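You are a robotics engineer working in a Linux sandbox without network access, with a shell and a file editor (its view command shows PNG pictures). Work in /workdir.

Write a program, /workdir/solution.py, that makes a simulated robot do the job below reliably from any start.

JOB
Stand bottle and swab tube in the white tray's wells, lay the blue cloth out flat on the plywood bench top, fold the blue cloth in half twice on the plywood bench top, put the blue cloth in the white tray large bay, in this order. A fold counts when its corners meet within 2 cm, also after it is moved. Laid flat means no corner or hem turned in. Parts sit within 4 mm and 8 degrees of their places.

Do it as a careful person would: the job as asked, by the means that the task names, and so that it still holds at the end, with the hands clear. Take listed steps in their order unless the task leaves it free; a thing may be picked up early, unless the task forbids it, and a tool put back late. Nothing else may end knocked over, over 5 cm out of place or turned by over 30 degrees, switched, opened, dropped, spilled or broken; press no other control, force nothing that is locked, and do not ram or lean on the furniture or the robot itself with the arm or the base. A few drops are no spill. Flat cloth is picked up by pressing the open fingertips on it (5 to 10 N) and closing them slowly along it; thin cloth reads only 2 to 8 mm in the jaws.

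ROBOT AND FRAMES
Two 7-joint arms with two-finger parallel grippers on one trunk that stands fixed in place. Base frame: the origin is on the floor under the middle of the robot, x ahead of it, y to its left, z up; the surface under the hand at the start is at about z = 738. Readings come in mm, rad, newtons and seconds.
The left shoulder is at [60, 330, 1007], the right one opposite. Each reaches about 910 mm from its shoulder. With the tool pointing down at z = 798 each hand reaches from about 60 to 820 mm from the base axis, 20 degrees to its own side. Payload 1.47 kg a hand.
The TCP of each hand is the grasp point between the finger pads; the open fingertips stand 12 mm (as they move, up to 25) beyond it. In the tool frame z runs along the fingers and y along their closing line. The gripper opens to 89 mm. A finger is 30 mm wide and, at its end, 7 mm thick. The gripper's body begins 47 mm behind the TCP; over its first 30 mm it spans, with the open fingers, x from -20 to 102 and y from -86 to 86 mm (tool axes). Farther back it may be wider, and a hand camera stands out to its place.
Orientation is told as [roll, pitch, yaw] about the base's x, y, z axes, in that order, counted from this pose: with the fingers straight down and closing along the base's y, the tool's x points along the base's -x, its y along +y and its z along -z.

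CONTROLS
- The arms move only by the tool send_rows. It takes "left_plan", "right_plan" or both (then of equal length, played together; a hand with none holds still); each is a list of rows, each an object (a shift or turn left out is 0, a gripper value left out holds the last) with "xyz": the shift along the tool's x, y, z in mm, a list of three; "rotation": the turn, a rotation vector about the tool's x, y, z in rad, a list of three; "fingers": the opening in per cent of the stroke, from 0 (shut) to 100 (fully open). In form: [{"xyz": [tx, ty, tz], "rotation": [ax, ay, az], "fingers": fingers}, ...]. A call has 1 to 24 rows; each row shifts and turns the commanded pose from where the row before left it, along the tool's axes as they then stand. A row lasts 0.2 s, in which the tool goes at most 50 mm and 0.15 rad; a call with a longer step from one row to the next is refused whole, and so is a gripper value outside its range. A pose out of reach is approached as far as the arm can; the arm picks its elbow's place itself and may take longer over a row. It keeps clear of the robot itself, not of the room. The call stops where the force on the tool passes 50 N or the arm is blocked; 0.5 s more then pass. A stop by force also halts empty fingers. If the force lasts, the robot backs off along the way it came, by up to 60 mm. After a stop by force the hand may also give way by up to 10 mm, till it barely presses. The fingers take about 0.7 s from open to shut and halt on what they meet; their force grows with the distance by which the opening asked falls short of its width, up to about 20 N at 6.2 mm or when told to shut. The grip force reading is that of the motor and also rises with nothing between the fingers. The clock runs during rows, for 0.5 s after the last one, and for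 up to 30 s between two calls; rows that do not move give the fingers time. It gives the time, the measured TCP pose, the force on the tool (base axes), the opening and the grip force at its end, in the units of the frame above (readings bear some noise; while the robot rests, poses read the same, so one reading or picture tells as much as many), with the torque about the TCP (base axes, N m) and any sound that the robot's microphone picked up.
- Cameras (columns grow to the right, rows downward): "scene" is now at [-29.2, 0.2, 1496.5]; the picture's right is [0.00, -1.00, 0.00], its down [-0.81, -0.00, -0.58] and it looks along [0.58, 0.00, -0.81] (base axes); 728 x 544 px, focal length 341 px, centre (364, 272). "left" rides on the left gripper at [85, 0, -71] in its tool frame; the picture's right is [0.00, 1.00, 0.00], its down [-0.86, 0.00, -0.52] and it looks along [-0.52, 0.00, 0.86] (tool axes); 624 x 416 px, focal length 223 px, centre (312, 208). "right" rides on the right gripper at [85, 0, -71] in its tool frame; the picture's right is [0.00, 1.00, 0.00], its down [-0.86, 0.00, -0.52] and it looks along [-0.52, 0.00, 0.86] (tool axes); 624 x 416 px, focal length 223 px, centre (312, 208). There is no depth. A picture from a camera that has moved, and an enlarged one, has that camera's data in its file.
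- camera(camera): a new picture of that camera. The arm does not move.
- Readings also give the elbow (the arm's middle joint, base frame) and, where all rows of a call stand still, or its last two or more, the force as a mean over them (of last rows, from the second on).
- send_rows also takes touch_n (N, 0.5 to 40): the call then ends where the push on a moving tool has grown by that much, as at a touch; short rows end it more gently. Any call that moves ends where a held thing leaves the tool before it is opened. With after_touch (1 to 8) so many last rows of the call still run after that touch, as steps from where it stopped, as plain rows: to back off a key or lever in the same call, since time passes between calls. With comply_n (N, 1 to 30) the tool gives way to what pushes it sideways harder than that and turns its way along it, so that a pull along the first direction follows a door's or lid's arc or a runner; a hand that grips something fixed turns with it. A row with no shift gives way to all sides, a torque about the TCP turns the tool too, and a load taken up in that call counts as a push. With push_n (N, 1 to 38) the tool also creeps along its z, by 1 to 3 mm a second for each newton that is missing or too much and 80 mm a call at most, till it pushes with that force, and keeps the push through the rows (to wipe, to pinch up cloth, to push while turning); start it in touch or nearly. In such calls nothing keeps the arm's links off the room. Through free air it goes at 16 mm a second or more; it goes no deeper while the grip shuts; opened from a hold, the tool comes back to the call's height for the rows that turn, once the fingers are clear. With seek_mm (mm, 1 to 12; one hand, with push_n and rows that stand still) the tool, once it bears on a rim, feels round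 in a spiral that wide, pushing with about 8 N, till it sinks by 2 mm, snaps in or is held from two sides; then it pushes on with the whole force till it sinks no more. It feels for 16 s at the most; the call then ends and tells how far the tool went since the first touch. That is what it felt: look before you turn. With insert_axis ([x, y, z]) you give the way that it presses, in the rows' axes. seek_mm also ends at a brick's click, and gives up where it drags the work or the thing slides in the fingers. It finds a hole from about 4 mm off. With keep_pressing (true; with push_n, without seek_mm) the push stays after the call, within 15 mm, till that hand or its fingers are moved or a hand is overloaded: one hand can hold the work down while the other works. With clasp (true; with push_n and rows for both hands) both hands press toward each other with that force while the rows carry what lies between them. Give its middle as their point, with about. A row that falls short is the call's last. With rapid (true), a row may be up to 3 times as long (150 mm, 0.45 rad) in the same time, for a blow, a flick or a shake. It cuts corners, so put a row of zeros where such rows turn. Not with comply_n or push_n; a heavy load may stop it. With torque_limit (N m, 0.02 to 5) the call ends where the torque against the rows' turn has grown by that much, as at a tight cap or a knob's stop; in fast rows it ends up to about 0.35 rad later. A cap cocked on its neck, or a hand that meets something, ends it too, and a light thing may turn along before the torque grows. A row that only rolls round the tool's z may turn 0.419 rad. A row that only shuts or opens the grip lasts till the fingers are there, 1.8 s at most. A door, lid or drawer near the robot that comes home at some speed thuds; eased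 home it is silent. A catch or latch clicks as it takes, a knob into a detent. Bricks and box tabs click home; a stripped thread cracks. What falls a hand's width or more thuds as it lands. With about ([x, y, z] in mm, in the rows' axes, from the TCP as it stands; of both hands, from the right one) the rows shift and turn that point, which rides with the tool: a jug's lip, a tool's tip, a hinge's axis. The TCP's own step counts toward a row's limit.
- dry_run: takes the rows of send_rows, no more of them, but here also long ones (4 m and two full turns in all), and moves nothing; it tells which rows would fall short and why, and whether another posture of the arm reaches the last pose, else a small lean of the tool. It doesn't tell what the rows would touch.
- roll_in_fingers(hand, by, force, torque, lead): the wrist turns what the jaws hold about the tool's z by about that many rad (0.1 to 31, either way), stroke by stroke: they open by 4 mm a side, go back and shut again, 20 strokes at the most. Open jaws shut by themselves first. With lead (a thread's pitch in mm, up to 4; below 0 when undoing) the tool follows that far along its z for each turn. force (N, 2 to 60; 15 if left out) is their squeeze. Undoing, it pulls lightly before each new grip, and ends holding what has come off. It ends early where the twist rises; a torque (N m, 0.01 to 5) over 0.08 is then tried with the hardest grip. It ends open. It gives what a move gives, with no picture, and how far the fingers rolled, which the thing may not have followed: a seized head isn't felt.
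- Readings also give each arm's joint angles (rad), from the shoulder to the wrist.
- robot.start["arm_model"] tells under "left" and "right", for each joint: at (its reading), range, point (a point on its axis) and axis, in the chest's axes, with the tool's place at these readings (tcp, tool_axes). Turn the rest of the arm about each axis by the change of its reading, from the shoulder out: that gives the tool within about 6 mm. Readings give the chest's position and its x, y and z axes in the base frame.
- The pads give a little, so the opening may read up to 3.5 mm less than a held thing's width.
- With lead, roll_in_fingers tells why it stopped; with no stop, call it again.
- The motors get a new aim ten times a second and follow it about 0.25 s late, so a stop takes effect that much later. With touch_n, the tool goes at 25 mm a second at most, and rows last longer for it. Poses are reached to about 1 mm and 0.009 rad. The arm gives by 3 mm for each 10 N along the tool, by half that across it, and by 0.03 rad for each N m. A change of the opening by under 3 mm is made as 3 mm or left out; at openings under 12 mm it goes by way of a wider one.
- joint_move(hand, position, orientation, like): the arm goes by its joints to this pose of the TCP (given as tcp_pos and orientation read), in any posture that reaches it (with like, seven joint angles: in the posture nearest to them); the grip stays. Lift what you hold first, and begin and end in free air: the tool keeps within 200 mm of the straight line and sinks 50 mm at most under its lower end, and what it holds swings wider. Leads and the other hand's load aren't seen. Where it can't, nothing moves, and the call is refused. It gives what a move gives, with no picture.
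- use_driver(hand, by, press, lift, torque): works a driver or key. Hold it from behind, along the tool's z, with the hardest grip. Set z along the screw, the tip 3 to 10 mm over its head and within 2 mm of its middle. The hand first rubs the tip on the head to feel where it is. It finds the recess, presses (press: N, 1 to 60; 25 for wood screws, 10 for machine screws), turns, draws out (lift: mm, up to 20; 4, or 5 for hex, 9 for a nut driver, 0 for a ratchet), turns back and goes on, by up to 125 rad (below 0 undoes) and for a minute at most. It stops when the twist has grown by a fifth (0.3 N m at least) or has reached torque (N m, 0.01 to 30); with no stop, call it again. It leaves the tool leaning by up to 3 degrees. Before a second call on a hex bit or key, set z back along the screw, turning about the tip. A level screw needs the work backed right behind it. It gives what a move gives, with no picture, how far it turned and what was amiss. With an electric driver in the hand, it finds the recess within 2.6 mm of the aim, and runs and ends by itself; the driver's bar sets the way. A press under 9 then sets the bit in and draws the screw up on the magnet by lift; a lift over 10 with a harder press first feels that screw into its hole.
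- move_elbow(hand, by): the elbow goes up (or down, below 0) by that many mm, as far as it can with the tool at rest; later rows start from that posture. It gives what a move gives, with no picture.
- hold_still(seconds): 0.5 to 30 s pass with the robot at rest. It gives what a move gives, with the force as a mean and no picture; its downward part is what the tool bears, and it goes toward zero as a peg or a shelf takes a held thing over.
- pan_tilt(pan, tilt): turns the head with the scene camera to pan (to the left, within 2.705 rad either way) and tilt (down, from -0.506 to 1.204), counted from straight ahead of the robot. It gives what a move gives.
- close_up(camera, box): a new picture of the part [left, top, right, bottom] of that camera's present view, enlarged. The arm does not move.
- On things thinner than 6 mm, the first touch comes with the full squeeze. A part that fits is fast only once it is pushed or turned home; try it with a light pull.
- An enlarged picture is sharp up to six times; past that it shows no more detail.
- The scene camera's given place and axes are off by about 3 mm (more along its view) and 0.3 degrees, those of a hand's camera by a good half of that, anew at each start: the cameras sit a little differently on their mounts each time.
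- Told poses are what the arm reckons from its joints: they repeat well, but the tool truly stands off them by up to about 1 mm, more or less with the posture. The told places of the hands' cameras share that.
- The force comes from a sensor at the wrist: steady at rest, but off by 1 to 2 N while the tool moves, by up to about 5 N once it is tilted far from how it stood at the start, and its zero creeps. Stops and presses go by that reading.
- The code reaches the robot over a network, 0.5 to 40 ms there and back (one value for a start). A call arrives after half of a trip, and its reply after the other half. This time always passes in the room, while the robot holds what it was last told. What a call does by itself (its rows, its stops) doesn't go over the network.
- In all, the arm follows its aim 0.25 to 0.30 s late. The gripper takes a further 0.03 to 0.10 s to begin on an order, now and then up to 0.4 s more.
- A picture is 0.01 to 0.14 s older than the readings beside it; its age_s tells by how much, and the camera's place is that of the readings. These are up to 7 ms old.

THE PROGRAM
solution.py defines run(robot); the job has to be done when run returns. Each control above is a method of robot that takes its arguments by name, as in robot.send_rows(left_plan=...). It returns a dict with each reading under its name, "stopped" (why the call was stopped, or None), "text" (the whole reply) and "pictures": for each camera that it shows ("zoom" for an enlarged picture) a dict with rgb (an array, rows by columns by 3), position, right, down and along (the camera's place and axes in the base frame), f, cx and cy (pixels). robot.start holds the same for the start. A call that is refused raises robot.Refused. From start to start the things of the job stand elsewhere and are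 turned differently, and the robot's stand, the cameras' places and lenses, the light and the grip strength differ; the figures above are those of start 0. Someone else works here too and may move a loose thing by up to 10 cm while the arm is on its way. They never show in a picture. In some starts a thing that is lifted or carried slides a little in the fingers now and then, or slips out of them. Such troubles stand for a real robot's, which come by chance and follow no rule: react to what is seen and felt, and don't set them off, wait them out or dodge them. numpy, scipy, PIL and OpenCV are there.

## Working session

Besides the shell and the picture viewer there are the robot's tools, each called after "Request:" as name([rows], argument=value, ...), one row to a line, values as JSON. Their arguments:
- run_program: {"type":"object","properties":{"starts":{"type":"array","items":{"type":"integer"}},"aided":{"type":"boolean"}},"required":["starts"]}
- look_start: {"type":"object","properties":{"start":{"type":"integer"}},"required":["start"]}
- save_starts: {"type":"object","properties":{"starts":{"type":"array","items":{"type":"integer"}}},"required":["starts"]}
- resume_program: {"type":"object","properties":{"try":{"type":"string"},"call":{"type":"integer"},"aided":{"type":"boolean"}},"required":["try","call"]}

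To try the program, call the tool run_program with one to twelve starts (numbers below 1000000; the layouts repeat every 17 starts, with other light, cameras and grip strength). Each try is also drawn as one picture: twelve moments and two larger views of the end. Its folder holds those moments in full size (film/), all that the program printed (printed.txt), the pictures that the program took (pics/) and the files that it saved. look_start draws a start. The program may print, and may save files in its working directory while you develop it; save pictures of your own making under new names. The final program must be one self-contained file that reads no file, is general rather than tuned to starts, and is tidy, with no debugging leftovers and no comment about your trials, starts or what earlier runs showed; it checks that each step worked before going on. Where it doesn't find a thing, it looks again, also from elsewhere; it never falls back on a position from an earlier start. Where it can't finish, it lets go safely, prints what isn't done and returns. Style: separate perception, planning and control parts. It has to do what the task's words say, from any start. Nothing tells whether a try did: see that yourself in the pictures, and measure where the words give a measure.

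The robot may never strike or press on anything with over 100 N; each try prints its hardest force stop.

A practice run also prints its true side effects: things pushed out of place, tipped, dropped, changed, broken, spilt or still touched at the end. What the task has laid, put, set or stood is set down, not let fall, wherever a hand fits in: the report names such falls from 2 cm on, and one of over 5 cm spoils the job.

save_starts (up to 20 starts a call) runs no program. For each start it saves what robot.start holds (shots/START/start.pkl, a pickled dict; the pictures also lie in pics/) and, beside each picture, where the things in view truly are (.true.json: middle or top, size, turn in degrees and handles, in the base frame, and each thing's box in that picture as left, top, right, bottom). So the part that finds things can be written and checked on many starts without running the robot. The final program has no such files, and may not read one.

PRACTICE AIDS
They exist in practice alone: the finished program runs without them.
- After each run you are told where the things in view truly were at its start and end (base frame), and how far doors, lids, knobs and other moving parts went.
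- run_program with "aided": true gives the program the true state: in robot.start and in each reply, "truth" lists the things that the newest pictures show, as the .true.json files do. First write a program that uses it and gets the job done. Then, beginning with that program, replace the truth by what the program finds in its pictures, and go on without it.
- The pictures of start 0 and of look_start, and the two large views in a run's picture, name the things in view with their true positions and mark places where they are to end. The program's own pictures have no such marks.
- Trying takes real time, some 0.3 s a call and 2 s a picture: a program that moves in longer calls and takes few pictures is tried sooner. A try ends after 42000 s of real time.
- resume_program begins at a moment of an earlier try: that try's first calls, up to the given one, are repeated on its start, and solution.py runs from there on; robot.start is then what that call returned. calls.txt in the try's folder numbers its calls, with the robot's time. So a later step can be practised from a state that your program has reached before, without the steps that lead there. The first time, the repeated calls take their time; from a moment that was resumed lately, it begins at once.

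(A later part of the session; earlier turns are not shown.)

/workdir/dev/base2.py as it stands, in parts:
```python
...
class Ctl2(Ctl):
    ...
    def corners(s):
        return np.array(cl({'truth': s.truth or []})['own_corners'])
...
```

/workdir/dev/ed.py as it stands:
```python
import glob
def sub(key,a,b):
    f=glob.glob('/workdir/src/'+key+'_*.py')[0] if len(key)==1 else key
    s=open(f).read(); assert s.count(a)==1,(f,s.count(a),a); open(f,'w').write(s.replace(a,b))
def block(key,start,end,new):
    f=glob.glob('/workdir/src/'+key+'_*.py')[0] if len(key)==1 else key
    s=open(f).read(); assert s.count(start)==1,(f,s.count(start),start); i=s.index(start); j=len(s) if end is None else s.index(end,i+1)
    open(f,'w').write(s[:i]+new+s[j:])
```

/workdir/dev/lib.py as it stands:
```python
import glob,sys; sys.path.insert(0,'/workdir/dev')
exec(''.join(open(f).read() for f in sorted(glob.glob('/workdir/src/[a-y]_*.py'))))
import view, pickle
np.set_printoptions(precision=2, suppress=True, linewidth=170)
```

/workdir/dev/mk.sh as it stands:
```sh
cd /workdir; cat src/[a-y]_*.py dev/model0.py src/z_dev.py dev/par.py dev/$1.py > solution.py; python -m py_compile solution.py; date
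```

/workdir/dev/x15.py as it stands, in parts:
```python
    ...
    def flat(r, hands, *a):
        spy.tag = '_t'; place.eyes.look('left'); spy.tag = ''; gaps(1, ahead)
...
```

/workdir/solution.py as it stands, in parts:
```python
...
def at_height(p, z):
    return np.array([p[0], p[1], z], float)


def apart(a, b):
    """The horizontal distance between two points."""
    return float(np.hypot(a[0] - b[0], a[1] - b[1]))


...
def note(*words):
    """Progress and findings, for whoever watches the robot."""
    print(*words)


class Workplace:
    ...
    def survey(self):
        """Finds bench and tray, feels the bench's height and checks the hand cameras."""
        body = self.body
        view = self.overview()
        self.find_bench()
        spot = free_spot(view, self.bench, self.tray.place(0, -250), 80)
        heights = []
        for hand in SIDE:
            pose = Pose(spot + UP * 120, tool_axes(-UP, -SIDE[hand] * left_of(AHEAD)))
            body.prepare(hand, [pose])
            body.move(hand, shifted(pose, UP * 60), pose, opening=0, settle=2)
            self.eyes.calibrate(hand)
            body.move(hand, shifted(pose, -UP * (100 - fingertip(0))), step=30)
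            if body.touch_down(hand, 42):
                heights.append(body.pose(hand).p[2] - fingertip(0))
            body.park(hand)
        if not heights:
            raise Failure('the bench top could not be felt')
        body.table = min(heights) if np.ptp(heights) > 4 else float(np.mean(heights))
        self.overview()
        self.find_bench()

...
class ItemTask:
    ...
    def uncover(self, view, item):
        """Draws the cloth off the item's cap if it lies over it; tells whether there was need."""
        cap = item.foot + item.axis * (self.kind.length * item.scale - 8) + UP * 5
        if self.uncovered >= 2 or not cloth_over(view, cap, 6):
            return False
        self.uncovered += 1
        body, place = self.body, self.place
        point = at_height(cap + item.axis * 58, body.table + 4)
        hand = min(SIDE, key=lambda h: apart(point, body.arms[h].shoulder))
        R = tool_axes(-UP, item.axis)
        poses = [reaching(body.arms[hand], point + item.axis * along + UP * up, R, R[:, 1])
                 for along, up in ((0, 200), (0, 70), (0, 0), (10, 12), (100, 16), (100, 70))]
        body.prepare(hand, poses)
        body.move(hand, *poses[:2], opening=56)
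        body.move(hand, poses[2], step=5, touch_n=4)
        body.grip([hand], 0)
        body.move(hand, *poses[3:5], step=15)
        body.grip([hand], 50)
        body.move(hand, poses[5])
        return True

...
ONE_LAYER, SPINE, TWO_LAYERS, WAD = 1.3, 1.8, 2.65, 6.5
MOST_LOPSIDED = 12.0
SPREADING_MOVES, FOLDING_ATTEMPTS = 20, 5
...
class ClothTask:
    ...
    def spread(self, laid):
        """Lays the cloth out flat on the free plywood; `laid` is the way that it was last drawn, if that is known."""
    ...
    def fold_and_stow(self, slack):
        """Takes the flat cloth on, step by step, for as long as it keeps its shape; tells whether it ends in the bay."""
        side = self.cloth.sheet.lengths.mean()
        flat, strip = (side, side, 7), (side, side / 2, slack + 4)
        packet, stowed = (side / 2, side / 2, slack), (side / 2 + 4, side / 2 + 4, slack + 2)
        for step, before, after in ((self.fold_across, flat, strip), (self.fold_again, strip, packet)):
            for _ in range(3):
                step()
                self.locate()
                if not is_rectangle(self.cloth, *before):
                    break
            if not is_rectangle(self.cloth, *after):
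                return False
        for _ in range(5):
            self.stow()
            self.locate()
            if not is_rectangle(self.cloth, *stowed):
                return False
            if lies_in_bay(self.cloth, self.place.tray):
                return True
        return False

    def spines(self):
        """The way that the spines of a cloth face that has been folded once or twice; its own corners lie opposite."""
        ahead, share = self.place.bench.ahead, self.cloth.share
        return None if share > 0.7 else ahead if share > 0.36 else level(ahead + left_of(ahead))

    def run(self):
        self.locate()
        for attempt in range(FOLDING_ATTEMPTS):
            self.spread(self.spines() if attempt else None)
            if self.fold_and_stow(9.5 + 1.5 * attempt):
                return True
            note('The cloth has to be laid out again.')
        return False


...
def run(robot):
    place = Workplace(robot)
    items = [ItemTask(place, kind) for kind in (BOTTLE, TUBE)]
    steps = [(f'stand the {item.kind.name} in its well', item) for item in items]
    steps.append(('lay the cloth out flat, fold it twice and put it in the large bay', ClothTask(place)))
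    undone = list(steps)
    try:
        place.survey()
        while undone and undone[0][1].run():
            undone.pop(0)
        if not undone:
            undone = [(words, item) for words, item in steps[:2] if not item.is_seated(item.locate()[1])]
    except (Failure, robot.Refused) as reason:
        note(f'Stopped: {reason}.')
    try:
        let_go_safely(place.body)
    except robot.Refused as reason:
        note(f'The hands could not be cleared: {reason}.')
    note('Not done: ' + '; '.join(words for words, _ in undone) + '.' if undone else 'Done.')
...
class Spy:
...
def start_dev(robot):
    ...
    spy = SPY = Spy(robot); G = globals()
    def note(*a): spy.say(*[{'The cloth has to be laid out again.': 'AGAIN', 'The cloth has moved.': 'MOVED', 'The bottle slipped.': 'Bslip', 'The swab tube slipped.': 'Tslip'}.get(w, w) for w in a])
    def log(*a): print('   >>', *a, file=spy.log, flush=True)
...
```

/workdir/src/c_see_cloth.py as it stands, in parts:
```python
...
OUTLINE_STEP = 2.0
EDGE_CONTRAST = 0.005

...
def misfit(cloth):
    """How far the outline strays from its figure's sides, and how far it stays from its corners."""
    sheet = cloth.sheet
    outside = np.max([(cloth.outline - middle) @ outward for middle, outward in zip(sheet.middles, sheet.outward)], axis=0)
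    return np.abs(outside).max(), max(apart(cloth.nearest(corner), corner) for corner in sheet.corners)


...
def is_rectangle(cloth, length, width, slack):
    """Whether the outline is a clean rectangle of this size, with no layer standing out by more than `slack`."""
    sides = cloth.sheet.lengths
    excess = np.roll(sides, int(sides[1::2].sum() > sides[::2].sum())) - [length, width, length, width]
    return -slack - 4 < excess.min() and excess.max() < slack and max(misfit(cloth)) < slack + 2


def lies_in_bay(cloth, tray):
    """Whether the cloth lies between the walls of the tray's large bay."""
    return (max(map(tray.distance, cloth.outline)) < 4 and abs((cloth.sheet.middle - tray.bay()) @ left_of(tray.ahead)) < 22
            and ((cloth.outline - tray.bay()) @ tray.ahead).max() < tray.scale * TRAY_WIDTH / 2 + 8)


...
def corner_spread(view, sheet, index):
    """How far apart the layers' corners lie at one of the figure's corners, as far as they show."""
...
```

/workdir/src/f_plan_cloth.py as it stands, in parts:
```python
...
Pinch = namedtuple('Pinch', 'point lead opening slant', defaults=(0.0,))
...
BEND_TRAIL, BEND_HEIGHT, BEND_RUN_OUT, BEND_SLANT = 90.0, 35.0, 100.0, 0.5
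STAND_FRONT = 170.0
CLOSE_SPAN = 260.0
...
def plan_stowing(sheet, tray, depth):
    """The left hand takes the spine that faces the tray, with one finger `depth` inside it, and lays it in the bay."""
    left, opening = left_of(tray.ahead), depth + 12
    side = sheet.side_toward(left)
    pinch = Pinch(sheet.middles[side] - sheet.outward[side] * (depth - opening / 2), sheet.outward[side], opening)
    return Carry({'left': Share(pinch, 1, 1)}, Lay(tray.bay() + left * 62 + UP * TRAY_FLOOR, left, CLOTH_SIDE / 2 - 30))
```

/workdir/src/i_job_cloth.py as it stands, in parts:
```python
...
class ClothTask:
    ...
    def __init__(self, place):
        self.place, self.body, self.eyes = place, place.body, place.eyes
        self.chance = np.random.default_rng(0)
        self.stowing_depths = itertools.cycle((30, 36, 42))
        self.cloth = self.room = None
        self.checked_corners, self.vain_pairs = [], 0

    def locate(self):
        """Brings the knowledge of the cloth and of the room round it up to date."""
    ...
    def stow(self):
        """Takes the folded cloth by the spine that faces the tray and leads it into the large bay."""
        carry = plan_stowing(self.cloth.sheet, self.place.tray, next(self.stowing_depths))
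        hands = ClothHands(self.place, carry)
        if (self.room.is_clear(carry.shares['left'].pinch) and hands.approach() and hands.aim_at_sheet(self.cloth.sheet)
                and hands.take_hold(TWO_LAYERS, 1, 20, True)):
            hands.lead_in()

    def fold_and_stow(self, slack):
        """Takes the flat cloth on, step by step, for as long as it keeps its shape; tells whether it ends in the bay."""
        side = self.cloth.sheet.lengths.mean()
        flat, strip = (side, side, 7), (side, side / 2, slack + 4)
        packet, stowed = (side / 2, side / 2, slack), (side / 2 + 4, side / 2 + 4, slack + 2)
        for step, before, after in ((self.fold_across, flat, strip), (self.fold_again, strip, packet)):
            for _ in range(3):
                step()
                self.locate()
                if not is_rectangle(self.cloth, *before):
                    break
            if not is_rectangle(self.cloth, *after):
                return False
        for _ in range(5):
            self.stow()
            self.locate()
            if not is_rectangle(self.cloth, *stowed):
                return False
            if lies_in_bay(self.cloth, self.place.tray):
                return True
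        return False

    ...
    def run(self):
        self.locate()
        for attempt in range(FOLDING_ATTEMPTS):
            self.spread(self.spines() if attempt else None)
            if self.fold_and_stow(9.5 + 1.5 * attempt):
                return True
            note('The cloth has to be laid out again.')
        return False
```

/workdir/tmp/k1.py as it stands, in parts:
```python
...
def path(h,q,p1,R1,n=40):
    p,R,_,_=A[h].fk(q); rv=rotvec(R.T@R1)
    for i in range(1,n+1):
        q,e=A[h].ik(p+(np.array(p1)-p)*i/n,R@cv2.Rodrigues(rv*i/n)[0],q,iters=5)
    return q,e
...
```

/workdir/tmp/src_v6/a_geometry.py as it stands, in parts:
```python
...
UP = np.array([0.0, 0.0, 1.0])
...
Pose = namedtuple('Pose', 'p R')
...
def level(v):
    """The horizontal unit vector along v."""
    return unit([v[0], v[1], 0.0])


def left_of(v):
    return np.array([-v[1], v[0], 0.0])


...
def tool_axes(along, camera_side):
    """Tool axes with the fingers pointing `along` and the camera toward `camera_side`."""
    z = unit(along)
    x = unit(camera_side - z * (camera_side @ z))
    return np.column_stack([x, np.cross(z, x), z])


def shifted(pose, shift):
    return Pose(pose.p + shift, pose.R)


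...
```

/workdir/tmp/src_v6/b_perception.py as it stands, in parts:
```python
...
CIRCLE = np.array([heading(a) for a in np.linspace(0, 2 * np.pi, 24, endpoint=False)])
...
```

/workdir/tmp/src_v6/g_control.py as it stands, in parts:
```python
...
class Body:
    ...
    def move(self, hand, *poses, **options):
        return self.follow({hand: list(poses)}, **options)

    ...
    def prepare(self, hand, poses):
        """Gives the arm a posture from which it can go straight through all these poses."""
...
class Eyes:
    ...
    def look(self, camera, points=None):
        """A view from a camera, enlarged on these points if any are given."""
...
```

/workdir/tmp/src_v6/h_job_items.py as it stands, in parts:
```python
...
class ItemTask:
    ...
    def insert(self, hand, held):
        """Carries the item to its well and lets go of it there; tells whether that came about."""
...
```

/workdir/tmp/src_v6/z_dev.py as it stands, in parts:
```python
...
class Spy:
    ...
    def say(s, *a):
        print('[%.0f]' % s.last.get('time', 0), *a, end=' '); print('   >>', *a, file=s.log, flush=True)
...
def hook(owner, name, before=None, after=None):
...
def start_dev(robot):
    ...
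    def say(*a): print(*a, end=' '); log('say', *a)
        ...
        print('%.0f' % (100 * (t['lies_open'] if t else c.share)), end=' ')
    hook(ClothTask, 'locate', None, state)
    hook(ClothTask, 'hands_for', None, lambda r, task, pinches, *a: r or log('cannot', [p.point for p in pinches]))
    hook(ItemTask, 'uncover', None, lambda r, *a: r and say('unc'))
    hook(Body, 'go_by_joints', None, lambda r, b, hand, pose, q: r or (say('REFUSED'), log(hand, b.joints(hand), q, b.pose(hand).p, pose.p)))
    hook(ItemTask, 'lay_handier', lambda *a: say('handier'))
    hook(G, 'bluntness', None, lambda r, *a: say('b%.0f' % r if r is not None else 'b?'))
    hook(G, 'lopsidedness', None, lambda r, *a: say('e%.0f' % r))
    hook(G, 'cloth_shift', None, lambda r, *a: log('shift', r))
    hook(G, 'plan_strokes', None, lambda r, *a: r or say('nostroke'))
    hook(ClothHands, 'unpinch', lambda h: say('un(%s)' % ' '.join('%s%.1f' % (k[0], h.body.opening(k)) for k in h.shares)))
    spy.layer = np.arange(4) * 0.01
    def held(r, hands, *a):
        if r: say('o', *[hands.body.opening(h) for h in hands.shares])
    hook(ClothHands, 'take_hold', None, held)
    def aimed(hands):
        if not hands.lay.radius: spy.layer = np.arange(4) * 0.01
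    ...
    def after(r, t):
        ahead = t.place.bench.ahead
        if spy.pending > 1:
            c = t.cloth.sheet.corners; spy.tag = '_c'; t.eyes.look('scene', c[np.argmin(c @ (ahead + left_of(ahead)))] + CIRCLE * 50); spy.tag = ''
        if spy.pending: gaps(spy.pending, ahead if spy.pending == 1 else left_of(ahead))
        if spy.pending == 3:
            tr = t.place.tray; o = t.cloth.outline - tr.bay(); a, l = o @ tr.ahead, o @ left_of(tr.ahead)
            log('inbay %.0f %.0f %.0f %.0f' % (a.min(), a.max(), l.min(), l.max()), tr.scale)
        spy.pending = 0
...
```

```bash
cd /workdir && cat dev/gap.py | head -30; cp -r src tmp/src_v7
python - <<'E'
import sys; sys.path.insert(0,'dev')
from ed import *
sub('c','EDGE_CONTRAST = 0.005','EDGE_CONTRAST = 0.007')
sub('f',"pinch = Pinch(sheet.middles[side] - sheet.outward[side] * (depth - opening / 2), sheet.outward[side], opening)","pinch = Pinch(sheet.middles[side] - sheet.outward[side] * (depth - opening / 2), sheet.outward[side], opening, STOWING_SLANT)")
sub('f',"STAND_FRONT = 170.0","# Fingers that point back a little bear harder on the folded cloth than on the bench beside it.\nSTOWING_SLANT = 0.13\nSTAND_FRONT = 170.0")
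sub('i',"itertools.cycle((30, 36, 42))","itertools.cycle((24, 30, 36))")
sub('i','''    def fold_and_stow(self, slack):''','''    def corners_meet(self, limit):
        """Looks from nearby at where the four corners of the folded cloth should lie on one another."""
        body, sheet, ahead = self.body, self.cloth.sheet, self.place.bench.ahead
        index = int(np.argmin(sheet.corners @ (ahead + left_of(ahead))))
        corner = sheet.corners[index]
        pose = Pose(corner + ahead * 70 + UP * 110, tool_axes(-UP, -ahead))
        body.prepare('left', [pose])
        body.move('left', shifted(pose, UP * 100), pose, opening=80, settle=1)
        view = self.eyes.look('left', corner + level(sheet.middle - corner) * 25 + CIRCLE * 60)
        return corner_spread(view, sheet, index) < limit

    def fold_and_stow(self, slack):''')
sub('i','''        for _ in range(5):
            self.stow()
            self.locate()
            if not is_rectangle(self.cloth, *stowed):
                return False
            if lies_in_bay(self.cloth, self.place.tray):
                return True
''','''        if not self.corners_meet(slack + 4):
            return False
        for _ in range(5):
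            self.stow()
            self.locate()
            if not is_rectangle(self.cloth, *stowed):
                return False
            if lies_in_bay(self.cloth, self.place.tray):
                return self.corners_meet(slack + 6)
''')
sub('i','9.5 + 1.5 * attempt','10 + attempt')
sub('i','20, 5','20, 8')
sub('z',"    hook(G, 'cloth_shift'","    hook(G, 'corner_spread', None, lambda r, *a: say('k%.0f' % r))\n    hook(G, 'is_rectangle', None, lambda r, c, a, b, s: r or a > 200 or say('R', c.sheet.lengths.round().astype(int), np.round(misfit(c))))\n    hook(ClothTask, 'corners_meet', lambda *a: setattr(spy, 'tag', '_k'), lambda *a: setattr(spy, 'tag', ''))\n    hook(G, 'cloth_shift'")
sub('z',"""        if spy.pending > 1:
            c = t.cloth.sheet.corners; spy.tag = '_c'; t.eyes.look('scene', c[np.argmin(c @ (ahead + left_of(ahead)))] + CIRCLE * 50); spy.tag = ''
""","")
E
cat > dev/x28.py <<'E'
FOLDING_ATTEMPTS = 3
plain_run = run
def run(robot):
    global Workplace
    spy, place = start_dev(robot)
    Workplace = lambda robot: place
    try: plain_run(spy)
    except Exception: print(traceback.format_exc()[-500:])
E
sh dev/mk.sh x28
```

```text
exec(open('dev/lib.py').read())
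import data
def prof(view, sheet, index):
    corner = sheet.corners[index]
    ways = sheet.lines[index][1], -sheet.lines[index - 1][1]
    plan = Plan(corner - 70, corner + 70, corner[2], 0.5)
    blue = cv2.morphologyEx((view.sample(view.evidence('blue'), plan.points) > 0).astype(np.uint8), cv2.MORPH_OPEN, disc(3))
    points = plan.points[blue > 0]
    tips = [points[np.argmin(points @ (ways[0] * share + ways[1] * (1 - share)))] for share in (0.25, 0.5, 0.75)]
    depths, lengths, slopes = np.arange(-10, 50, 0.25), np.arange(8, 48, 0.5), np.arange(-0.4, 0.41, 0.02)
    out=[]
    for along, inward in (ways, ways[::-1]):
        grid = tips[1] + lengths[:, None, None] * along + depths[:, None] * inward
        steps = gaussian_filter1d(view.sample(view.light, grid), 2, axis=1, order=1)
        steps = np.abs(gaussian_filter1d(steps, 4, axis=0))
        out.append((view.sample(view.light, grid), steps))
    return tips,out
def load(f):
    d=data.snap(f); v=View(d); o=np.array(data.thing(d,'cloth')['own_corners']); g=max(norm(a-b) for a,b in itertools.combinations(o,2))
    n=int(f.split('snap')[1][:3])
    for k in (1,2,3):
        h=glob.glob(f.split('snap')[0]+'snap%03d_scene.pkl'%(n-k))
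        if h: break
    c=find_cloth(View(data.snap(h[0])),d['table']+2,lambda p:True)
    if c is None or g>70 or not is_rectangle(c,170,170,30): return None
    i=int(np.argmin(np.linalg.norm(c.sheet.corners-o.mean(0),axis=1)))
    return v,c.sheet,i,g,o
if __name__=='__main__':
    ims=[];labs=[]
    for f in sys.argv[1:]:
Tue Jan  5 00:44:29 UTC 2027
```

```bash
cd /workdir && cat > dev/unused.py <<'E'
import ast,collections,re,builtins
src=open('/workdir/solution.py').read(); t=ast.parse(src)
loads=collections.Counter()
for n in ast.walk(t):
    if isinstance(n,ast.Name) and isinstance(n.ctx,ast.Load): loads[n.id]+=1
    if isinstance(n,ast.Attribute) and isinstance(n.ctx,ast.Load): loads[n.attr]+=1
for n in ast.walk(t):
    if isinstance(n,(ast.FunctionDef,ast.ClassDef)) and not loads[n.name] and not n.name.startswith('__'): print('unused def',n.name)
    if isinstance(n,ast.Name) and isinstance(n.ctx,ast.Store) and not loads[n.id] and n.id!='_': print('unused name',n.id,n.lineno)
    if isinstance(n,ast.Attribute) and isinstance(n.ctx,ast.Store) and not loads[n.attr]: print('unused attr',n.attr,n.lineno)
    if isinstance(n,(ast.Import,ast.ImportFrom)):
        for a in n.names:
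            if not loads[a.asname or a.name]: print('unused import',a.name)
    if isinstance(n,ast.FunctionDef):
        l={m.id for m in ast.walk(n) if isinstance(m,ast.Name) and isinstance(m.ctx,ast.Load)}
        for a in n.args.args:
            if a.arg not in l and a.arg!='self': print('unused arg',n.name,a.arg)
        for m in ast.walk(n):
            if isinstance(m,ast.Name) and isinstance(m.ctx,ast.Store) and m.id not in l and m.id!='_': print('unused local',n.name,m.id)
stores={n.id for n in ast.walk(t) if isinstance(n,ast.Name) and isinstance(n.ctx,ast.Store)}|{n.name for n in ast.walk(t) if isinstance(n,(ast.FunctionDef,ast.ClassDef,ast.ExceptHandler))}|{n.arg for n in ast.walk(t) if isinstance(n,ast.arg)}|{a.asname or a.name for n in ast.walk(t) if isinstance(n,(ast.Import,ast.ImportFrom)) for a in n.names}
for n in ast.walk(t):
    if isinstance(n,ast.Name) and n.id not in stores and not hasattr(builtins,n.id): print('undefined',n.id,n.lineno)
for m in re.finditer(r"namedtuple\('(\w+)', '([\w ]+)'",src):
    for f in m.group(2).split():
        if not loads[f]: print('unused field',m.group(1),f)
print(len(src.split('\n')),'lines; longest',max(map(len,src.split('\n'))), sum(len(l)>130 for l in src.split('\n')))
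E
cat src/[a-y]_*.py > solution.py; python dev/unused.py; cat src/b_perception.py src/d_arm.py
```

```text
unused local uncover place
2187 lines; longest 135 6

# ======================================================================================
# Perception
# ======================================================================================

# What the things look like, at their nominal size. An item is a stack of bands
# (from, to, radius at both ends, colour), foot first.
Kind = namedtuple('Kind', 'name colour length radius bands well_side well_radius side_grip top_grip')
BOTTLE = Kind('bottle', 'orange', 119.0, 18.2,
              ((0, 29, 18, 18, 'orange'), (29, 73, 18.2, 18.2, 'white'), (73, 83, 18, 18, 'orange'),
               (83, 93, 18, 10.5, 'orange'), (93, 119, 10, 10, 'white')), 1, 21.8, 70.0, 84.0)
TUBE = Kind('swab tube', 'green', 80.0, 12.5,
            ((0, 24.5, 12, 12, 'green'), (24.5, 63.5, 12.5, 12.5, 'white'), (63.5, 67.5, 12, 12, 'green'),
             (67.5, 80, 12.9, 12.9, 'white')), -1, 17.0, 53.0, 63.0)
TRAY_LENGTH, TRAY_WIDTH, TRAY_HEIGHT, TRAY_FLOOR = 300.0, 222.0, 29.0, 4.0
WELL_AHEAD, WELL_ASIDE, WELL_TOP, WELL_WALL, BAY_BEHIND = 110.0, 51.0, 24.0, 2.8, 37.0
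NOMINAL_TABLE = 738.0

Item = namedtuple('Item', 'foot axis scale score')
CIRCLE = np.array([heading(a) for a in np.linspace(0, 2 * np.pi, 24, endpoint=False)])


class Tray(namedtuple('Tray', 'centre ahead scale')):
    """The tray; `ahead` points from its large bay toward its wells."""

    def place(self, ahead, aside):
        return self.centre + self.scale * (ahead * self.ahead + aside * left_of(self.ahead))

    def well(self, kind):
        return self.place(WELL_AHEAD, WELL_ASIDE * kind.well_side)

    def bay(self):
        return self.place(-BAY_BEHIND, 0)

    def outline(self):
        return np.array([self.place(a * (TRAY_LENGTH / 2 - 12) + 12 * c[0], b * (TRAY_WIDTH / 2 - 12) + 12 * c[1])
                         for a, b in itertools.product((-1, 1), repeat=2) for c in CIRCLE[::2]])

    def distance(self, p):
        """How far a point lies outside the tray, seen from above; below zero inside."""
        d = np.asarray(p) - self.centre
        out = np.abs([d @ self.ahead, d @ left_of(self.ahead)]) - self.scale * np.array([TRAY_LENGTH, TRAY_WIDTH]) / 2
        return norm(np.maximum(out, 0)) + min(out.max(), 0)


class Bench(namedtuple('Bench', 'corner ahead')):
    """The plywood top, by its front right corner and the direction away from its front edge."""

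    def place(self, ahead, left):
        return self.corner + ahead * self.ahead + left * left_of(self.ahead)

    def coordinates(self, p):
        d = np.asarray(p) - self.corner
        return d @ self.ahead, d @ left_of(self.ahead)


def ramp(value, width):
    return np.clip(value / width, -1, 1)


class View:
    """A picture with its camera, and how much each pixel speaks for (+1) or against (-1) a colour."""

    def __init__(self, picture, correction=(0, 0, 0)):
        self.position = np.array(picture['position'], float) + correction
        self.axes = np.array([picture['right'], picture['down'], picture['along']], float)
        self.focal = float(picture['f'])
        self.centre = np.array([picture['cx'], picture['cy']]) - 0.5
        self.rgb = cv2.GaussianBlur(np.asarray(picture['rgb'], np.float32), (0, 0), 0.8)
        self.size = np.array(self.rgb.shape[1::-1])
        log = np.log(self.rgb + 8)
        self.red, self.blue = log[..., 0] - log[..., 1], log[..., 2] - log[..., 1]
        self.light = log.max(axis=2)
        self.hidden = np.zeros(self.light.shape, bool)
        self.sample_wood(np.s_[:, :])

    def hide_gripper(self, tool):
        """Leaves the hand's own black fingers and white body out of all evidence."""
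        body, fingers = np.zeros((2,) + self.light.shape, np.uint8)
        def box(front, half, ends):
            return self.project(tool.p + np.array(list(itertools.product((-20, front), (-half, half), ends))) @ tool.R.T)
        paint(body, box(24, 90, (-90, -44)), 1)
        paint(fingers, box(19, 90, (-50, 30)), 1)
        black = (self.light < self.wood[2] - 0.55) & (np.abs(self.red - 0.1) < 0.27) & (self.blue < 0.12)
        self.hidden = cv2.dilate(body | (fingers & black), disc(3)) > 0
        self.sample_wood(np.s_[:, :])

    def sample_wood(self, region):
        """Takes the plywood's colour in a region as the reference for all other colours."""
        red, blue, light = self.red[region], self.blue[region], self.light[region]
        warm = (red - blue > 0.25) & (red > -0.05) & (light > np.log(70)) & ~self.hidden[region]
        if warm.sum() > 0.05 * warm.size > 0:
            self.wood = [float(np.median(channel[warm])) for channel in (red, blue, light)]
        elif not hasattr(self, 'wood'):
            self.wood = [0.2, -0.4, 5.0]

    def evidence(self, colour, region=np.s_[:, :]):
        red, blue, light = self.red[region], self.blue[region], self.light[region]
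        wood_red, wood_blue, wood_light = self.wood
        if colour == 'blue':
            value = np.minimum(ramp(blue - red - 0.2, 0.15), ramp(blue - 0.08, 0.08))
        elif colour == 'orange':
            value = ramp(red - wood_red + 0.35 * np.maximum(wood_blue - blue, 0) - 0.17, 0.08)
        elif colour == 'green':
            in_the_open = np.minimum(ramp(wood_red - red - 0.36, 0.12), ramp(-0.05 - blue, 0.08))
            lit_by_wood = np.minimum(ramp(wood_red - red - 0.2, 0.08), ramp(wood_blue + 0.08 - blue, 0.08))
            value = np.maximum(in_the_open, lit_by_wood)
        elif colour == 'white':
            # Glare bleaches the plywood too, so very bright pixels have to be paler to count.
            warmth = (wood_red - wood_blue) * np.interp(light, np.log([240, 260]), [1, 0.7])
            value = np.minimum.reduce([ramp(0.68 * warmth - (red - blue), 0.12 * warmth), ramp(red + 0.16, 0.06),
                                       ramp(0.16 - blue, 0.08), ramp(light - wood_light + 0.8, 0.2)])
        elif colour == 'dark':
            value = ramp(wood_light - light - 0.75, 0.25)
        else:
            value = np.minimum.reduce([ramp(0.2 - np.abs(red - wood_red), 0.05),
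                                       ramp(0.35 - np.abs(blue - wood_blue), 0.1), ramp(light - wood_light + 0.6, 0.1)])
        return np.where(self.hidden[region], 0, value).astype(np.float32)

    def project(self, points):
        d = (np.asarray(points) - self.position) @ self.axes.T
        return self.centre + self.focal * d[..., :2] / np.maximum(d[..., 2:], 1)

    def ground(self, pixels, z):
        """Where the rays through these pixels meet the level z."""
        d = (np.asarray(pixels, float) - self.centre) / self.focal
        rays = d @ self.axes[:2] + self.axes[2]
        return self.position + rays * (z - self.position[2]) / np.minimum(rays[..., 2:], -1e-3)

    def region(self, points):
        """The part of the picture that holds these points, as slices."""
        pixels = self.project(points)
        low = np.clip(np.floor(pixels.min(axis=0)), 0, self.size - 2).astype(int)
        high = np.clip(np.ceil(pixels.max(axis=0)), low + 2, self.size).astype(int)
        return np.s_[low[1]:high[1], low[0]:high[0]]

    def sample(self, image, points):
        """An image's values where a two-dimensional array of points is seen; zero out of view."""
        return cv2.remap(image, self.project(points).astype(np.float32), None, cv2.INTER_LINEAR)


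def cube(centre, half):
    return np.asarray(centre) + half * np.array(list(itertools.product((-1, 1), repeat=3)))


class Plan:
    """A level grid, to see pictures as from above."""

    def __init__(self, low, high, z, cell):
        self.low, self.z, self.cell = np.array(low[:2], float), z, cell
        counts = np.round((np.array(high[:2]) - self.low) / cell).astype(int) + 1
        self.points = self.place(np.stack(np.meshgrid(*map(np.arange, counts)), axis=-1))

    def place(self, cells):
        xy = self.low + self.cell * np.asarray(cells, float)
        return np.concatenate([xy, np.full(xy.shape[:-1] + (1,), self.z)], axis=-1)

    def fill(self, polygon):
        image = np.zeros(self.points.shape[:2], np.uint8)
        cells = (np.asarray(polygon)[:, :2] - self.low) / self.cell
        cv2.fillPoly(image, [np.round(cells * 16).astype(np.int32)], 1, shift=4)
        return image


def blobs(mask, smallest):
    """The outlines of a mask's blobs, largest first."""
    contours = cv2.findContours(mask.astype(np.uint8), cv2.RETR_EXTERNAL, cv2.CHAIN_APPROX_NONE)[0]
    return [c[:, 0] for c in sorted(contours, key=cv2.contourArea, reverse=True) if cv2.contourArea(c) >= smallest]


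def disc(size):
    return cv2.getStructuringElement(cv2.MORPH_ELLIPSE, (size, size))


def paint(image, pixels, value):
    """Fills the convex hull of these pixels."""
    hull = cv2.convexHull(np.round(np.clip(pixels, -2e4, 2e4) * 16).astype(np.int32))
    cv2.fillConvexPoly(image, hull, value, shift=4)


def climb(score, start, steps, rounds=2):
    """The parameters near `start` with the highest score."""
    best = np.array(start, float)
    for count in range(rounds):
        simplex = np.vstack([np.zeros(len(best)), np.eye(len(best))]) * (-0.5) ** count
        result = minimize(lambda x: -score(best + x * steps), simplex[0], method='Nelder-Mead',
                          options={'initial_simplex': simplex, 'xatol': 0.03, 'fatol': 1e-3, 'maxfev': 130})
        best = best + result.x * steps
    return best, -result.fun


class ItemMatcher:
    """Scores poses of a bottle or tube by how well its bands cover the colours in a picture."""

    def __init__(self, view, kind, near, reach):
        self.view, self.kind = view, kind
        region = view.region(cube(near, reach))
        view.sample_wood(region)
        self.origin = np.array([region[1].start, region[0].start])
        colour, white = view.evidence(kind.colour, region), view.evidence('white', region)
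        seen = view.evidence('blue', region) < 0
        self.gain = np.stack([0 * colour, colour * seen, 0.6 * white * seen,
                              -np.maximum(colour, 0), -0.3 * np.maximum(white, 0)]).reshape(5, -1)
        self.labels = np.zeros(colour.shape, np.uint8)

    def draw(self, foot, axis, scale):
        """Labels the bands 1 and 2, and a rim round them 3 and 4."""
        across = unit(np.cross(axis, UP if abs(axis[2]) < 0.7 else AHEAD))
        circle = CIRCLE[:, :2] @ np.array([across, np.cross(axis, across)])
        eye = (self.view.position - foot) @ axis / scale
        bands = sorted(self.kind.bands, key=lambda band: -max(band[0] - eye, eye - band[1]))
        self.labels[:] = 0
        for grow, offset in ((4, 2), (0, 0)):
            for start, end, first, second, colour in bands:
                points = np.vstack([axis * (start - grow) + circle * (first + grow),
                                    axis * (end + grow) + circle * (second + grow)])
                paint(self.labels, self.view.project(foot + scale * points) - self.origin,
                      offset + (2 if colour == 'white' else 1))
        return self.labels

    def score(self, foot, axis, scale):
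        labels = self.draw(foot, axis, scale).ravel()
        covered = np.flatnonzero(labels)
        pixels_per_mm = self.view.focal / max((self.near - self.view.position) @ self.view.axes[2], 40)
        area = 2 * self.kind.radius * self.kind.length * pixels_per_mm ** 2
        return float(self.gain[labels[covered], covered].sum()) / area - 8 * max(abs(scale - 1) - 0.03, 0)

    def fit(self, pose, start, steps, rounds=2):
        """Fits the parameters of pose(*parameters) -> foot, axis, scale; scores by the share that agrees."""
        foot, axis, _ = pose(*start)
        self.near = foot + axis * self.kind.length / 2
        best, _ = climb(lambda x: self.score(*pose(*x)), start, np.array(steps), rounds)
        labels = self.draw(*pose(*best)).ravel()
        covered = np.flatnonzero(labels)
        possible = np.sum(labels == 1) + 0.6 * np.sum(labels == 2)
        return Item(*pose(*best), float(self.gain[labels[covered], covered].sum()) / max(possible, 50))

    def lying(self, middle, direction, floor, rounds=2):
        def pose(x, y, angle, scale):
            axis = heading(angle)
            return np.array([x, y, floor + self.kind.radius]) - axis * self.kind.length * scale / 2, axis, scale
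        return self.fit(pose, [middle[0], middle[1], direction, 1], [5, 5, 0.15, 0.03], rounds)

    def standing(self, foot, scale, rounds=2):
        return self.fit(lambda x, y: (np.array([x, y, foot[2]]), UP, scale), foot[:2], [4, 4], rounds)

    def held(self, item, tool):
        """An item between the pads can only shift and swing in their plane."""
        def pose(across, along, swing):
            rotation = turn(tool.R[:, 1] * swing)
            foot = tool.p + rotation @ (item.foot - tool.p) + tool.R @ [across, 0, along]
            return foot, rotation @ item.axis, item.scale
        return self.fit(pose, [0, 0, 0], [3, 3, 0.08], 3)


def middle_of(item, kind):
    return item.foot + item.axis * kind.length * item.scale / 2


def is_upright(item):
    return item.axis[2] > 0.7


def find_item(view, kind, table, tray, allowed, scale=1.0):
    """The bottle or tube, lying or standing, wherever allowed(point) holds; None if not seen."""
    view.sample_wood(np.s_[:, :])
    mask = cv2.morphologyEx((view.evidence(kind.colour) > 0).astype(np.uint8), cv2.MORPH_OPEN, disc(3))
    spots = []
    for outline in blobs(mask, 8):
        points = view.ground(outline, table + kind.radius)
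        area = cv2.contourArea(points[:, :2].astype(np.float32))
        if 60 < area < 12 * kind.radius * kind.length and allowed(points.mean(axis=0)):
            spots.append((area, outline.mean(axis=0)))
    found = []
    for _, pixel in sorted(spots, key=lambda spot: -spot[0])[:4]:
        spot = view.ground(pixel, table + kind.radius)
        floor = table + (TRAY_FLOOR if tray.distance(spot) < 0 else 0)
        matcher = ItemMatcher(view, kind, spot + UP * 30, kind.length)
        matcher.near = spot
        first_band = kind.bands[0][1] / 2
        angle = max(np.arange(0, 2 * np.pi, 0.3), key=lambda a: matcher.score(spot - heading(a) * first_band, heading(a), 1))
        found.append(matcher.lying(spot + heading(angle) * (kind.length / 2 - first_band), angle, floor, 1))
        feet = [at_height(view.ground(pixel, floor + height), floor) for height in np.arange(10, kind.length, 9)]
        found.append(matcher.standing(max(feet, key=lambda foot: matcher.score(foot, UP, scale)), scale, 1))
    best = max(found, key=lambda item: item.score, default=None)
    return best if best and best.score > 0.3 else None


def refine_item(view, kind, item):
    """The item's place from a picture that shows it near where it is expected; None if it is not there."""
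    middle = middle_of(item, kind)
    matcher = ItemMatcher(view, kind, middle, 0.5 * kind.length + 25)
    if is_upright(item):
        better = matcher.standing(item.foot, item.scale, 3)
    else:
        better = matcher.lying(middle, bearing(item.axis), item.foot[2] - kind.radius, 3)
    return better if better.score > 0.25 and apart(middle_of(better, kind), middle) < 25 else None


def find_tray(view, table):
    """The white tray, by its outline and the dark wells at one end; None if not seen."""
    plan = Plan((150, -450), (1000, 800), table + TRAY_HEIGHT / 2, 2.0)
    view.sample_wood(view.region(plan.points.mean(axis=(0, 1)) + CIRCLE * 350))
    filled = np.maximum(view.evidence('white'), view.evidence('blue'))
    mask = cv2.morphologyEx((view.sample(view.evidence('white'), plan.points) > 0).astype(np.uint8),
                            cv2.MORPH_CLOSE, disc(5))
    best, best_score = None, 0.6
    for outline in blobs(mask, 3000)[:4]:
        centre, size, degrees = cv2.minAreaRect(outline)
        if not (260 < max(size) * plan.cell < 400 and 180 < min(size) * plan.cell < 300):
            continue
        centre, angle = plan.place(centre), np.radians(degrees) + (np.pi / 2 if size[0] < size[1] else 0)
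        region = view.region(cube(centre, 210) * [1, 1, 0] + UP * table)
        view.sample_wood(region)
        gain = np.maximum(view.evidence('white', region), np.minimum(filled[region], 0))
        image = np.zeros(gain.shape, np.uint8)

        def tray_at(x, y, direction, scale):
            return Tray(np.array([x, y, table]), heading(direction), scale)

        def score(parameters):
            outline = tray_at(*parameters).outline()
            image[:] = 0
            paint(image, view.project(np.vstack([outline + UP * 6, outline + UP * TRAY_HEIGHT]))
                  - [region[1].start, region[0].start], 1)
            return float(gain[image > 0].sum())

        score([*centre[:2], angle, 1])
        area = max(np.sum((image > 0) & (view.evidence('blue', region) < 0)), 0.4 * image.sum(), 1)
        (x, y, angle, scale), value = climb(lambda p: score(p) / area, [*centre[:2], angle, 1], np.array([5, 5, 0.04, 0.03]))
        around = Tray(np.array([x, y, table]), heading(angle), 1.2 * scale).outline()
        on_wood = np.mean(view.sample(view.red - view.blue, around[None]) > 0.2) > 0.5
        if value > best_score and 0.88 < scale < 1.12 and on_wood:
            def darkness(tray):
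                rings = [tray.well(kind) + CIRCLE * kind.well_radius * share + UP * 14
                         for kind in (BOTTLE, TUBE) for share in (0.8, 1.0, 1.2)]
                return -view.sample(view.light, np.array(rings)).mean()
            best = max((tray_at(x, y, a, scale) for a in (angle, angle + np.pi)), key=darkness)
            best_score = value
    return best


def find_well(view, kind, guess, scale):
    """The middle of an empty well near a guess, by the edges of its dark ring; None if not there."""
    fine = np.array([heading(a) for a in np.linspace(0, 2 * np.pi, 72, endpoint=False)])
    toward_eye = fine @ level(view.position - guess) > 0
    outer_z, inner_z = np.where(toward_eye, TRAY_FLOOR, WELL_TOP), np.full(72, WELL_TOP)

    def contrasts(centres, size):
        radius = kind.well_radius * size
        def light(r, z):
            return view.sample(view.light, centres[:, None] + fine * r + UP * z[:, None])
        outer = light(radius + 1.2, outer_z) - light(radius - 1.2, outer_z)
        inner = light(radius - WELL_WALL - 1.2, inner_z) - light(radius - WELL_WALL + 1.2, inner_z)
        return np.clip(np.hstack([outer, inner[:, toward_eye]]), -0.35, 0.35)

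    grid = Plan(guess - 16, guess + 16, guess[2], 1.0).points.reshape(-1, 3)
    start = grid[np.argmax(contrasts(grid, scale).mean(axis=1))]
    (x, y, size), _ = climb(lambda p: 10 * contrasts(np.array([[p[0], p[1], guess[2]]]), p[2]).mean(),
                            [*start[:2], scale], np.array([0.7, 0.7, 0.03]))
    centre = np.array([x, y, guess[2]])
    return centre if np.mean(contrasts(centre[None], size) > 0.04) > 0.6 and abs(size - scale) < 0.1 else None


def find_bench(view, table, tray):
    """The plywood top, by its front edge and its right edge; None if not seen."""
    plan = Plan((100, -800), (900, 500), table, 2.0)
    view.sample_wood(view.region(cube(tray.centre, 330) * [1, 1, 0] + UP * table))
    mask = cv2.morphologyEx((view.sample(view.evidence('wood'), plan.points) > 0).astype(np.uint8), cv2.MORPH_OPEN, disc(3))
    outlines = blobs(cv2.morphologyEx(mask, cv2.MORPH_CLOSE, disc(3)), 20000)
    if not outlines:
        return None
    points = plan.place(outlines[0])

    def best_line(points, normals):
        """The line that most points lie on, among those that have the top on their inner side."""
        options = []
        for normal in normals:
            offsets = points @ normal
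            outer = np.sort(offsets[offsets < offsets.min() + 120])
            counts = np.searchsorted(outer, outer + 4) - np.arange(len(outer))
            options.append((counts.max(), outer[counts.argmax()] + 2, normal))
        return max(options, key=lambda option: option[0])

    inner = points[(points[:, 0] > 110) & (points[:, 0] < 890) & (np.abs(points[:, 1] + 150) < 640)]
    count, front, ahead = best_line(inner, [heading(a) for a in np.arange(-0.5, 0.5, 0.004)])
    other_count, right, left = best_line(inner, [left_of(ahead)])
    return Bench(ahead * front + left * right + UP * table, ahead) if min(count, other_count) > 40 else None


FINGERTIP_ROUNDING = 1.75


def fingertip_error(view, tool):
    """How far the camera truly sits from its told place, judged by the shut fingertips; None if unclear."""
    across, along = np.meshgrid(np.arange(-16, 16.01, 0.1), np.arange(-10, 14.01, 0.1))
    tip = tool.p + tool.R @ [FINGER_HALF_WIDTH, 0, fingertip(0)]
    light = view.sample(view.light, tip + across[..., None] * view.axes[0] + along[..., None] * view.axes[1])
    black = light < (np.percentile(light, 10) + np.percentile(light[:30], 50)) / 2
    rows = np.flatnonzero(black.sum(axis=1) > 60)
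    if not len(rows) or not 30 < rows[0] < 170:
        return None
    band = black[rows[0] + 10:rows[0] + 60]
    sideways = np.median([(across[0, row][0] + across[0, row][-1]) / 2 for row in band if row.any()])
    error = -sideways * view.axes[0] - (along[rows[0], 0] - FINGERTIP_ROUNDING) * view.axes[1]
    return error if norm(error) < 7 else None


def free_spot(view, bench, wish, clearance):
    """The point of bare plywood nearest to `wish` that has this much room round it."""
    plan = Plan(wish - 300, wish + 300, bench.corner[2], 4.0)
    view.sample_wood(view.region(plan.points[::20, ::20].reshape(-1, 3)))
    bare = cv2.morphologyEx((view.sample(view.evidence('wood'), plan.points) > 0).astype(np.uint8), cv2.MORPH_CLOSE, disc(3))
    bare[np.minimum(*bench.coordinates(plan.points)) < 0] = 0
    room = cv2.distanceTransform(bare, cv2.DIST_L2, 5) * plan.cell
    cost = np.linalg.norm(plan.points - wish, axis=2) + 20 * np.maximum(clearance - room, 0)
    return plan.points[np.unravel_index(cost.argmin(), cost.shape)]


def cloth_over(view, point, reach):
    """Whether blue cloth hides most of what lies within reach of a point."""
    rings = np.array([point + CIRCLE * r for r in np.linspace(0, reach, 6)])
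    return np.mean(view.sample(view.evidence('blue'), rings) > 0) > 0.5

# ======================================================================================
# Planning
# ======================================================================================

WRIST_LENGTH = 247.0
TRAVEL_HEIGHT = 270.0


class ArmModel:
    """Kinematics of one arm: foresees which postures a path of the tool leads through."""

    def __init__(self, hand, model, chest):
        self.side = SIDE[hand]
        self.reference = np.array(model['at'])
        self.low, self.high = np.array(model['range']).T
        self.points = np.array(model['point']) + chest
        self.axes = np.array([unit(a) for a in model['axis']])
        self.cross = [np.cross(np.eye(3), a) for a in self.axes]
        self.cross2 = [k @ k for k in self.cross]
        u, _, vt = np.linalg.svd(np.array(model['tool_axes']).T)
        self.tool = Pose(np.array(model['tcp']) + chest, u @ vt)
        self.shoulder = self.points[0]

    def forward(self, q):
        """The tool's pose, and a point and the axis of each joint."""
        R, t = np.eye(3), np.zeros(3)
        points, axes = np.empty((7, 3)), np.empty((7, 3))
        for i, angle in enumerate(q - self.reference):
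            points[i], axes[i] = R @ self.points[i] + t, R @ self.axes[i]
            R = R + R @ (np.sin(angle) * self.cross[i] + (1 - np.cos(angle)) * self.cross2[i])
            t = points[i] - R @ self.points[i]
        return Pose(R @ self.tool.p + t, R @ self.tool.R), points, axes

    def solve(self, pose, q, like=None, rounds=8):
        """Joint angles for a pose, from q on, and the remaining error in mm."""
        for count in range(rounds):
            tool, points, axes = self.forward(q)
            error = np.r_[(pose.p - tool.p) / 300, cv2.Rodrigues(pose.R @ tool.R.T)[0].ravel()]
            jacobian = np.vstack([np.cross(axes, tool.p - points).T / 300, axes.T])
            inverse = jacobian.T @ np.linalg.inv(jacobian @ jacobian.T + 1e-3 * np.eye(6))
            change = inverse @ error
            if like is not None and count < rounds - 5:
                pull = (like - q) * [0.5, 0.1, 0.5, 0, 0, 0, 0]
                change += pull - inverse @ (jacobian @ pull)
            largest = np.abs(change).max()
            q = np.clip(q + change / max(1, largest / 0.4), self.low + 0.04, self.high - 0.04)
            if largest < 3e-3:
                break
        return q, norm(error) * 300

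    def strain(self, q):
        """Zero for an easy posture; over 1 near a joint's stop, stretched, or with the elbow low or inward."""
        margin = np.minimum(q - self.low, self.high - q)
        margin[3] = min(q[3] - 0.35, self.high[3] - 0.25 - q[3])
        elbow = self.forward(q)[1][3] - self.shoulder
        return float(np.sum(np.maximum(0, 1.3 - margin / 0.25) ** 2) + 3 * max(0, 0.35 - max(q[5], 0))
                     + 0.3 * max(0, abs(q[4]) - 1.3) + max(0, 90 - elbow[2]) / 100
                     + max(0, -self.side * elbow[1] - 0.6 * max(elbow[0], 0) - 60) / 100)

    def track(self, q, poses):
        """The postures at the poses when the tool goes straight through them, and the worst strain."""
        last, postures, worst = self.forward(q)[0], [], 0.0
        for pose in poses:
            for part in between(last, pose, steps_between(last, pose, 90, 0.35)):
                q, error = self.solve(part, q)
                worst = max(worst, self.strain(q) + (10 + error if error > 2.5 else 0))
            last = pose
            postures.append(q)
        return postures, worst

    def postures(self, pose):
        """The distinct elbow-up postures that reach a pose."""
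        wrist = pose.p - WRIST_LENGTH * pose.R[:, 2] - self.shoulder
        inward = np.arctan2(-self.side * wrist[1], wrist[0])
        found = []
        for swivel, roll in itertools.product((0.6, -0.3, 1.3), (-2.2, 0, 2.2)):
            like = np.array([inward - swivel, 0.4, swivel, 1.8, 0, 1.2, roll])
            q, error = self.solve(pose, like, like, 25)
            if error < 2 and all(np.abs(q - other).max() > 0.3 for other in found):
                found.append(q)
        return found

    def best_start(self, poses):
        """The posture at the first pose from which the rest is easiest, and that strain."""
        best, least = None, np.inf
        for q in self.postures(poses[0]):
            strain = self.track(q, poses)[1]
            if strain < least - 0.15:
                best, least = q, strain
            if least < 0.15:
                break
        return best, least

    def staging(self, pose, height):
        """A pose in free air at this height, over the given one and within easy reach."""
        wrist = at_height(pose.p, max(height, pose.p[2])) - WRIST_LENGTH * pose.R[:, 2] - self.shoulder
        reach = np.sqrt(max(640 ** 2 - wrist[2] ** 2, 300 ** 2))
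        excess = max(0.0, norm(wrist[:2]) - reach)
        return Pose(at_height(pose.p, max(height, pose.p[2])) - level(wrist) * excess, pose.R)
```

```bash
cd /workdir && python - <<'E'
import sys; sys.path.insert(0,'dev')
from ed import *
sub('h',"        body, place = self.body, self.place\n        point = at_height(cap","        body = self.body\n        point = at_height(cap")
sub('i',"""        return corner_spread(view, sheet, index) < limit
""","""        spread = corner_spread(view, sheet, index)
        note(f'The corners lie {spread:.0f} mm apart.')
        return spread < min(limit, MOST_CORNER_SPREAD)
""")
sub('i',"MOST_LOPSIDED = 12.0","MOST_LOPSIDED, MOST_CORNER_SPREAD = 12.0, 19.0")
sub('i',"""            if not is_rectangle(self.cloth, *after):
                return False
""","""            if not self.has_shape(*after):
                return False
""")
sub('i',"""            if not is_rectangle(self.cloth, *stowed):
""","""            if not self.has_shape(*stowed):
""")
sub('i',"""    def corners_meet(self, limit):""","""    def has_shape(self, length, width, slack):
        fits = is_rectangle(self.cloth, length, width, slack)
        if not fits:
            note('The fold is uneven; its sides measure', *(f'{side:.0f}' for side in self.cloth.sheet.lengths), 'mm.')
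        return fits

    def corners_meet(self, limit):""")
sub('i',"""            self.spread(self.spines() if attempt else None)
            if self.fold_and_stow(10 + attempt):
                return True
            note('The cloth has to be laid out again.')
""","""            self.spread(self.spines() if attempt else None)
            note('The cloth lies flat.')
            if self.fold_and_stow(10 + attempt):
                return True
""")
sub('z',"'The cloth has to be laid out again.': 'AGAIN'","'The cloth lies flat.': 'FLAT'")
sub('j',"    except (Failure, robot.Refused) as reason:\n        note(f'Stopped: {reason}.')","    except Exception as reason:\n        note(f'Stopped: {reason!r}.')")
E
cat src/[a-y]_*.py > solution.py; python dev/unused.py; awk 'length>125 {print FILENAME": "FNR": "length}' src/[a-y]_*.py | wc -l; cp solution.py tmp/sol_u1.py
```

```text
2195 lines; longest 135 6
16
```

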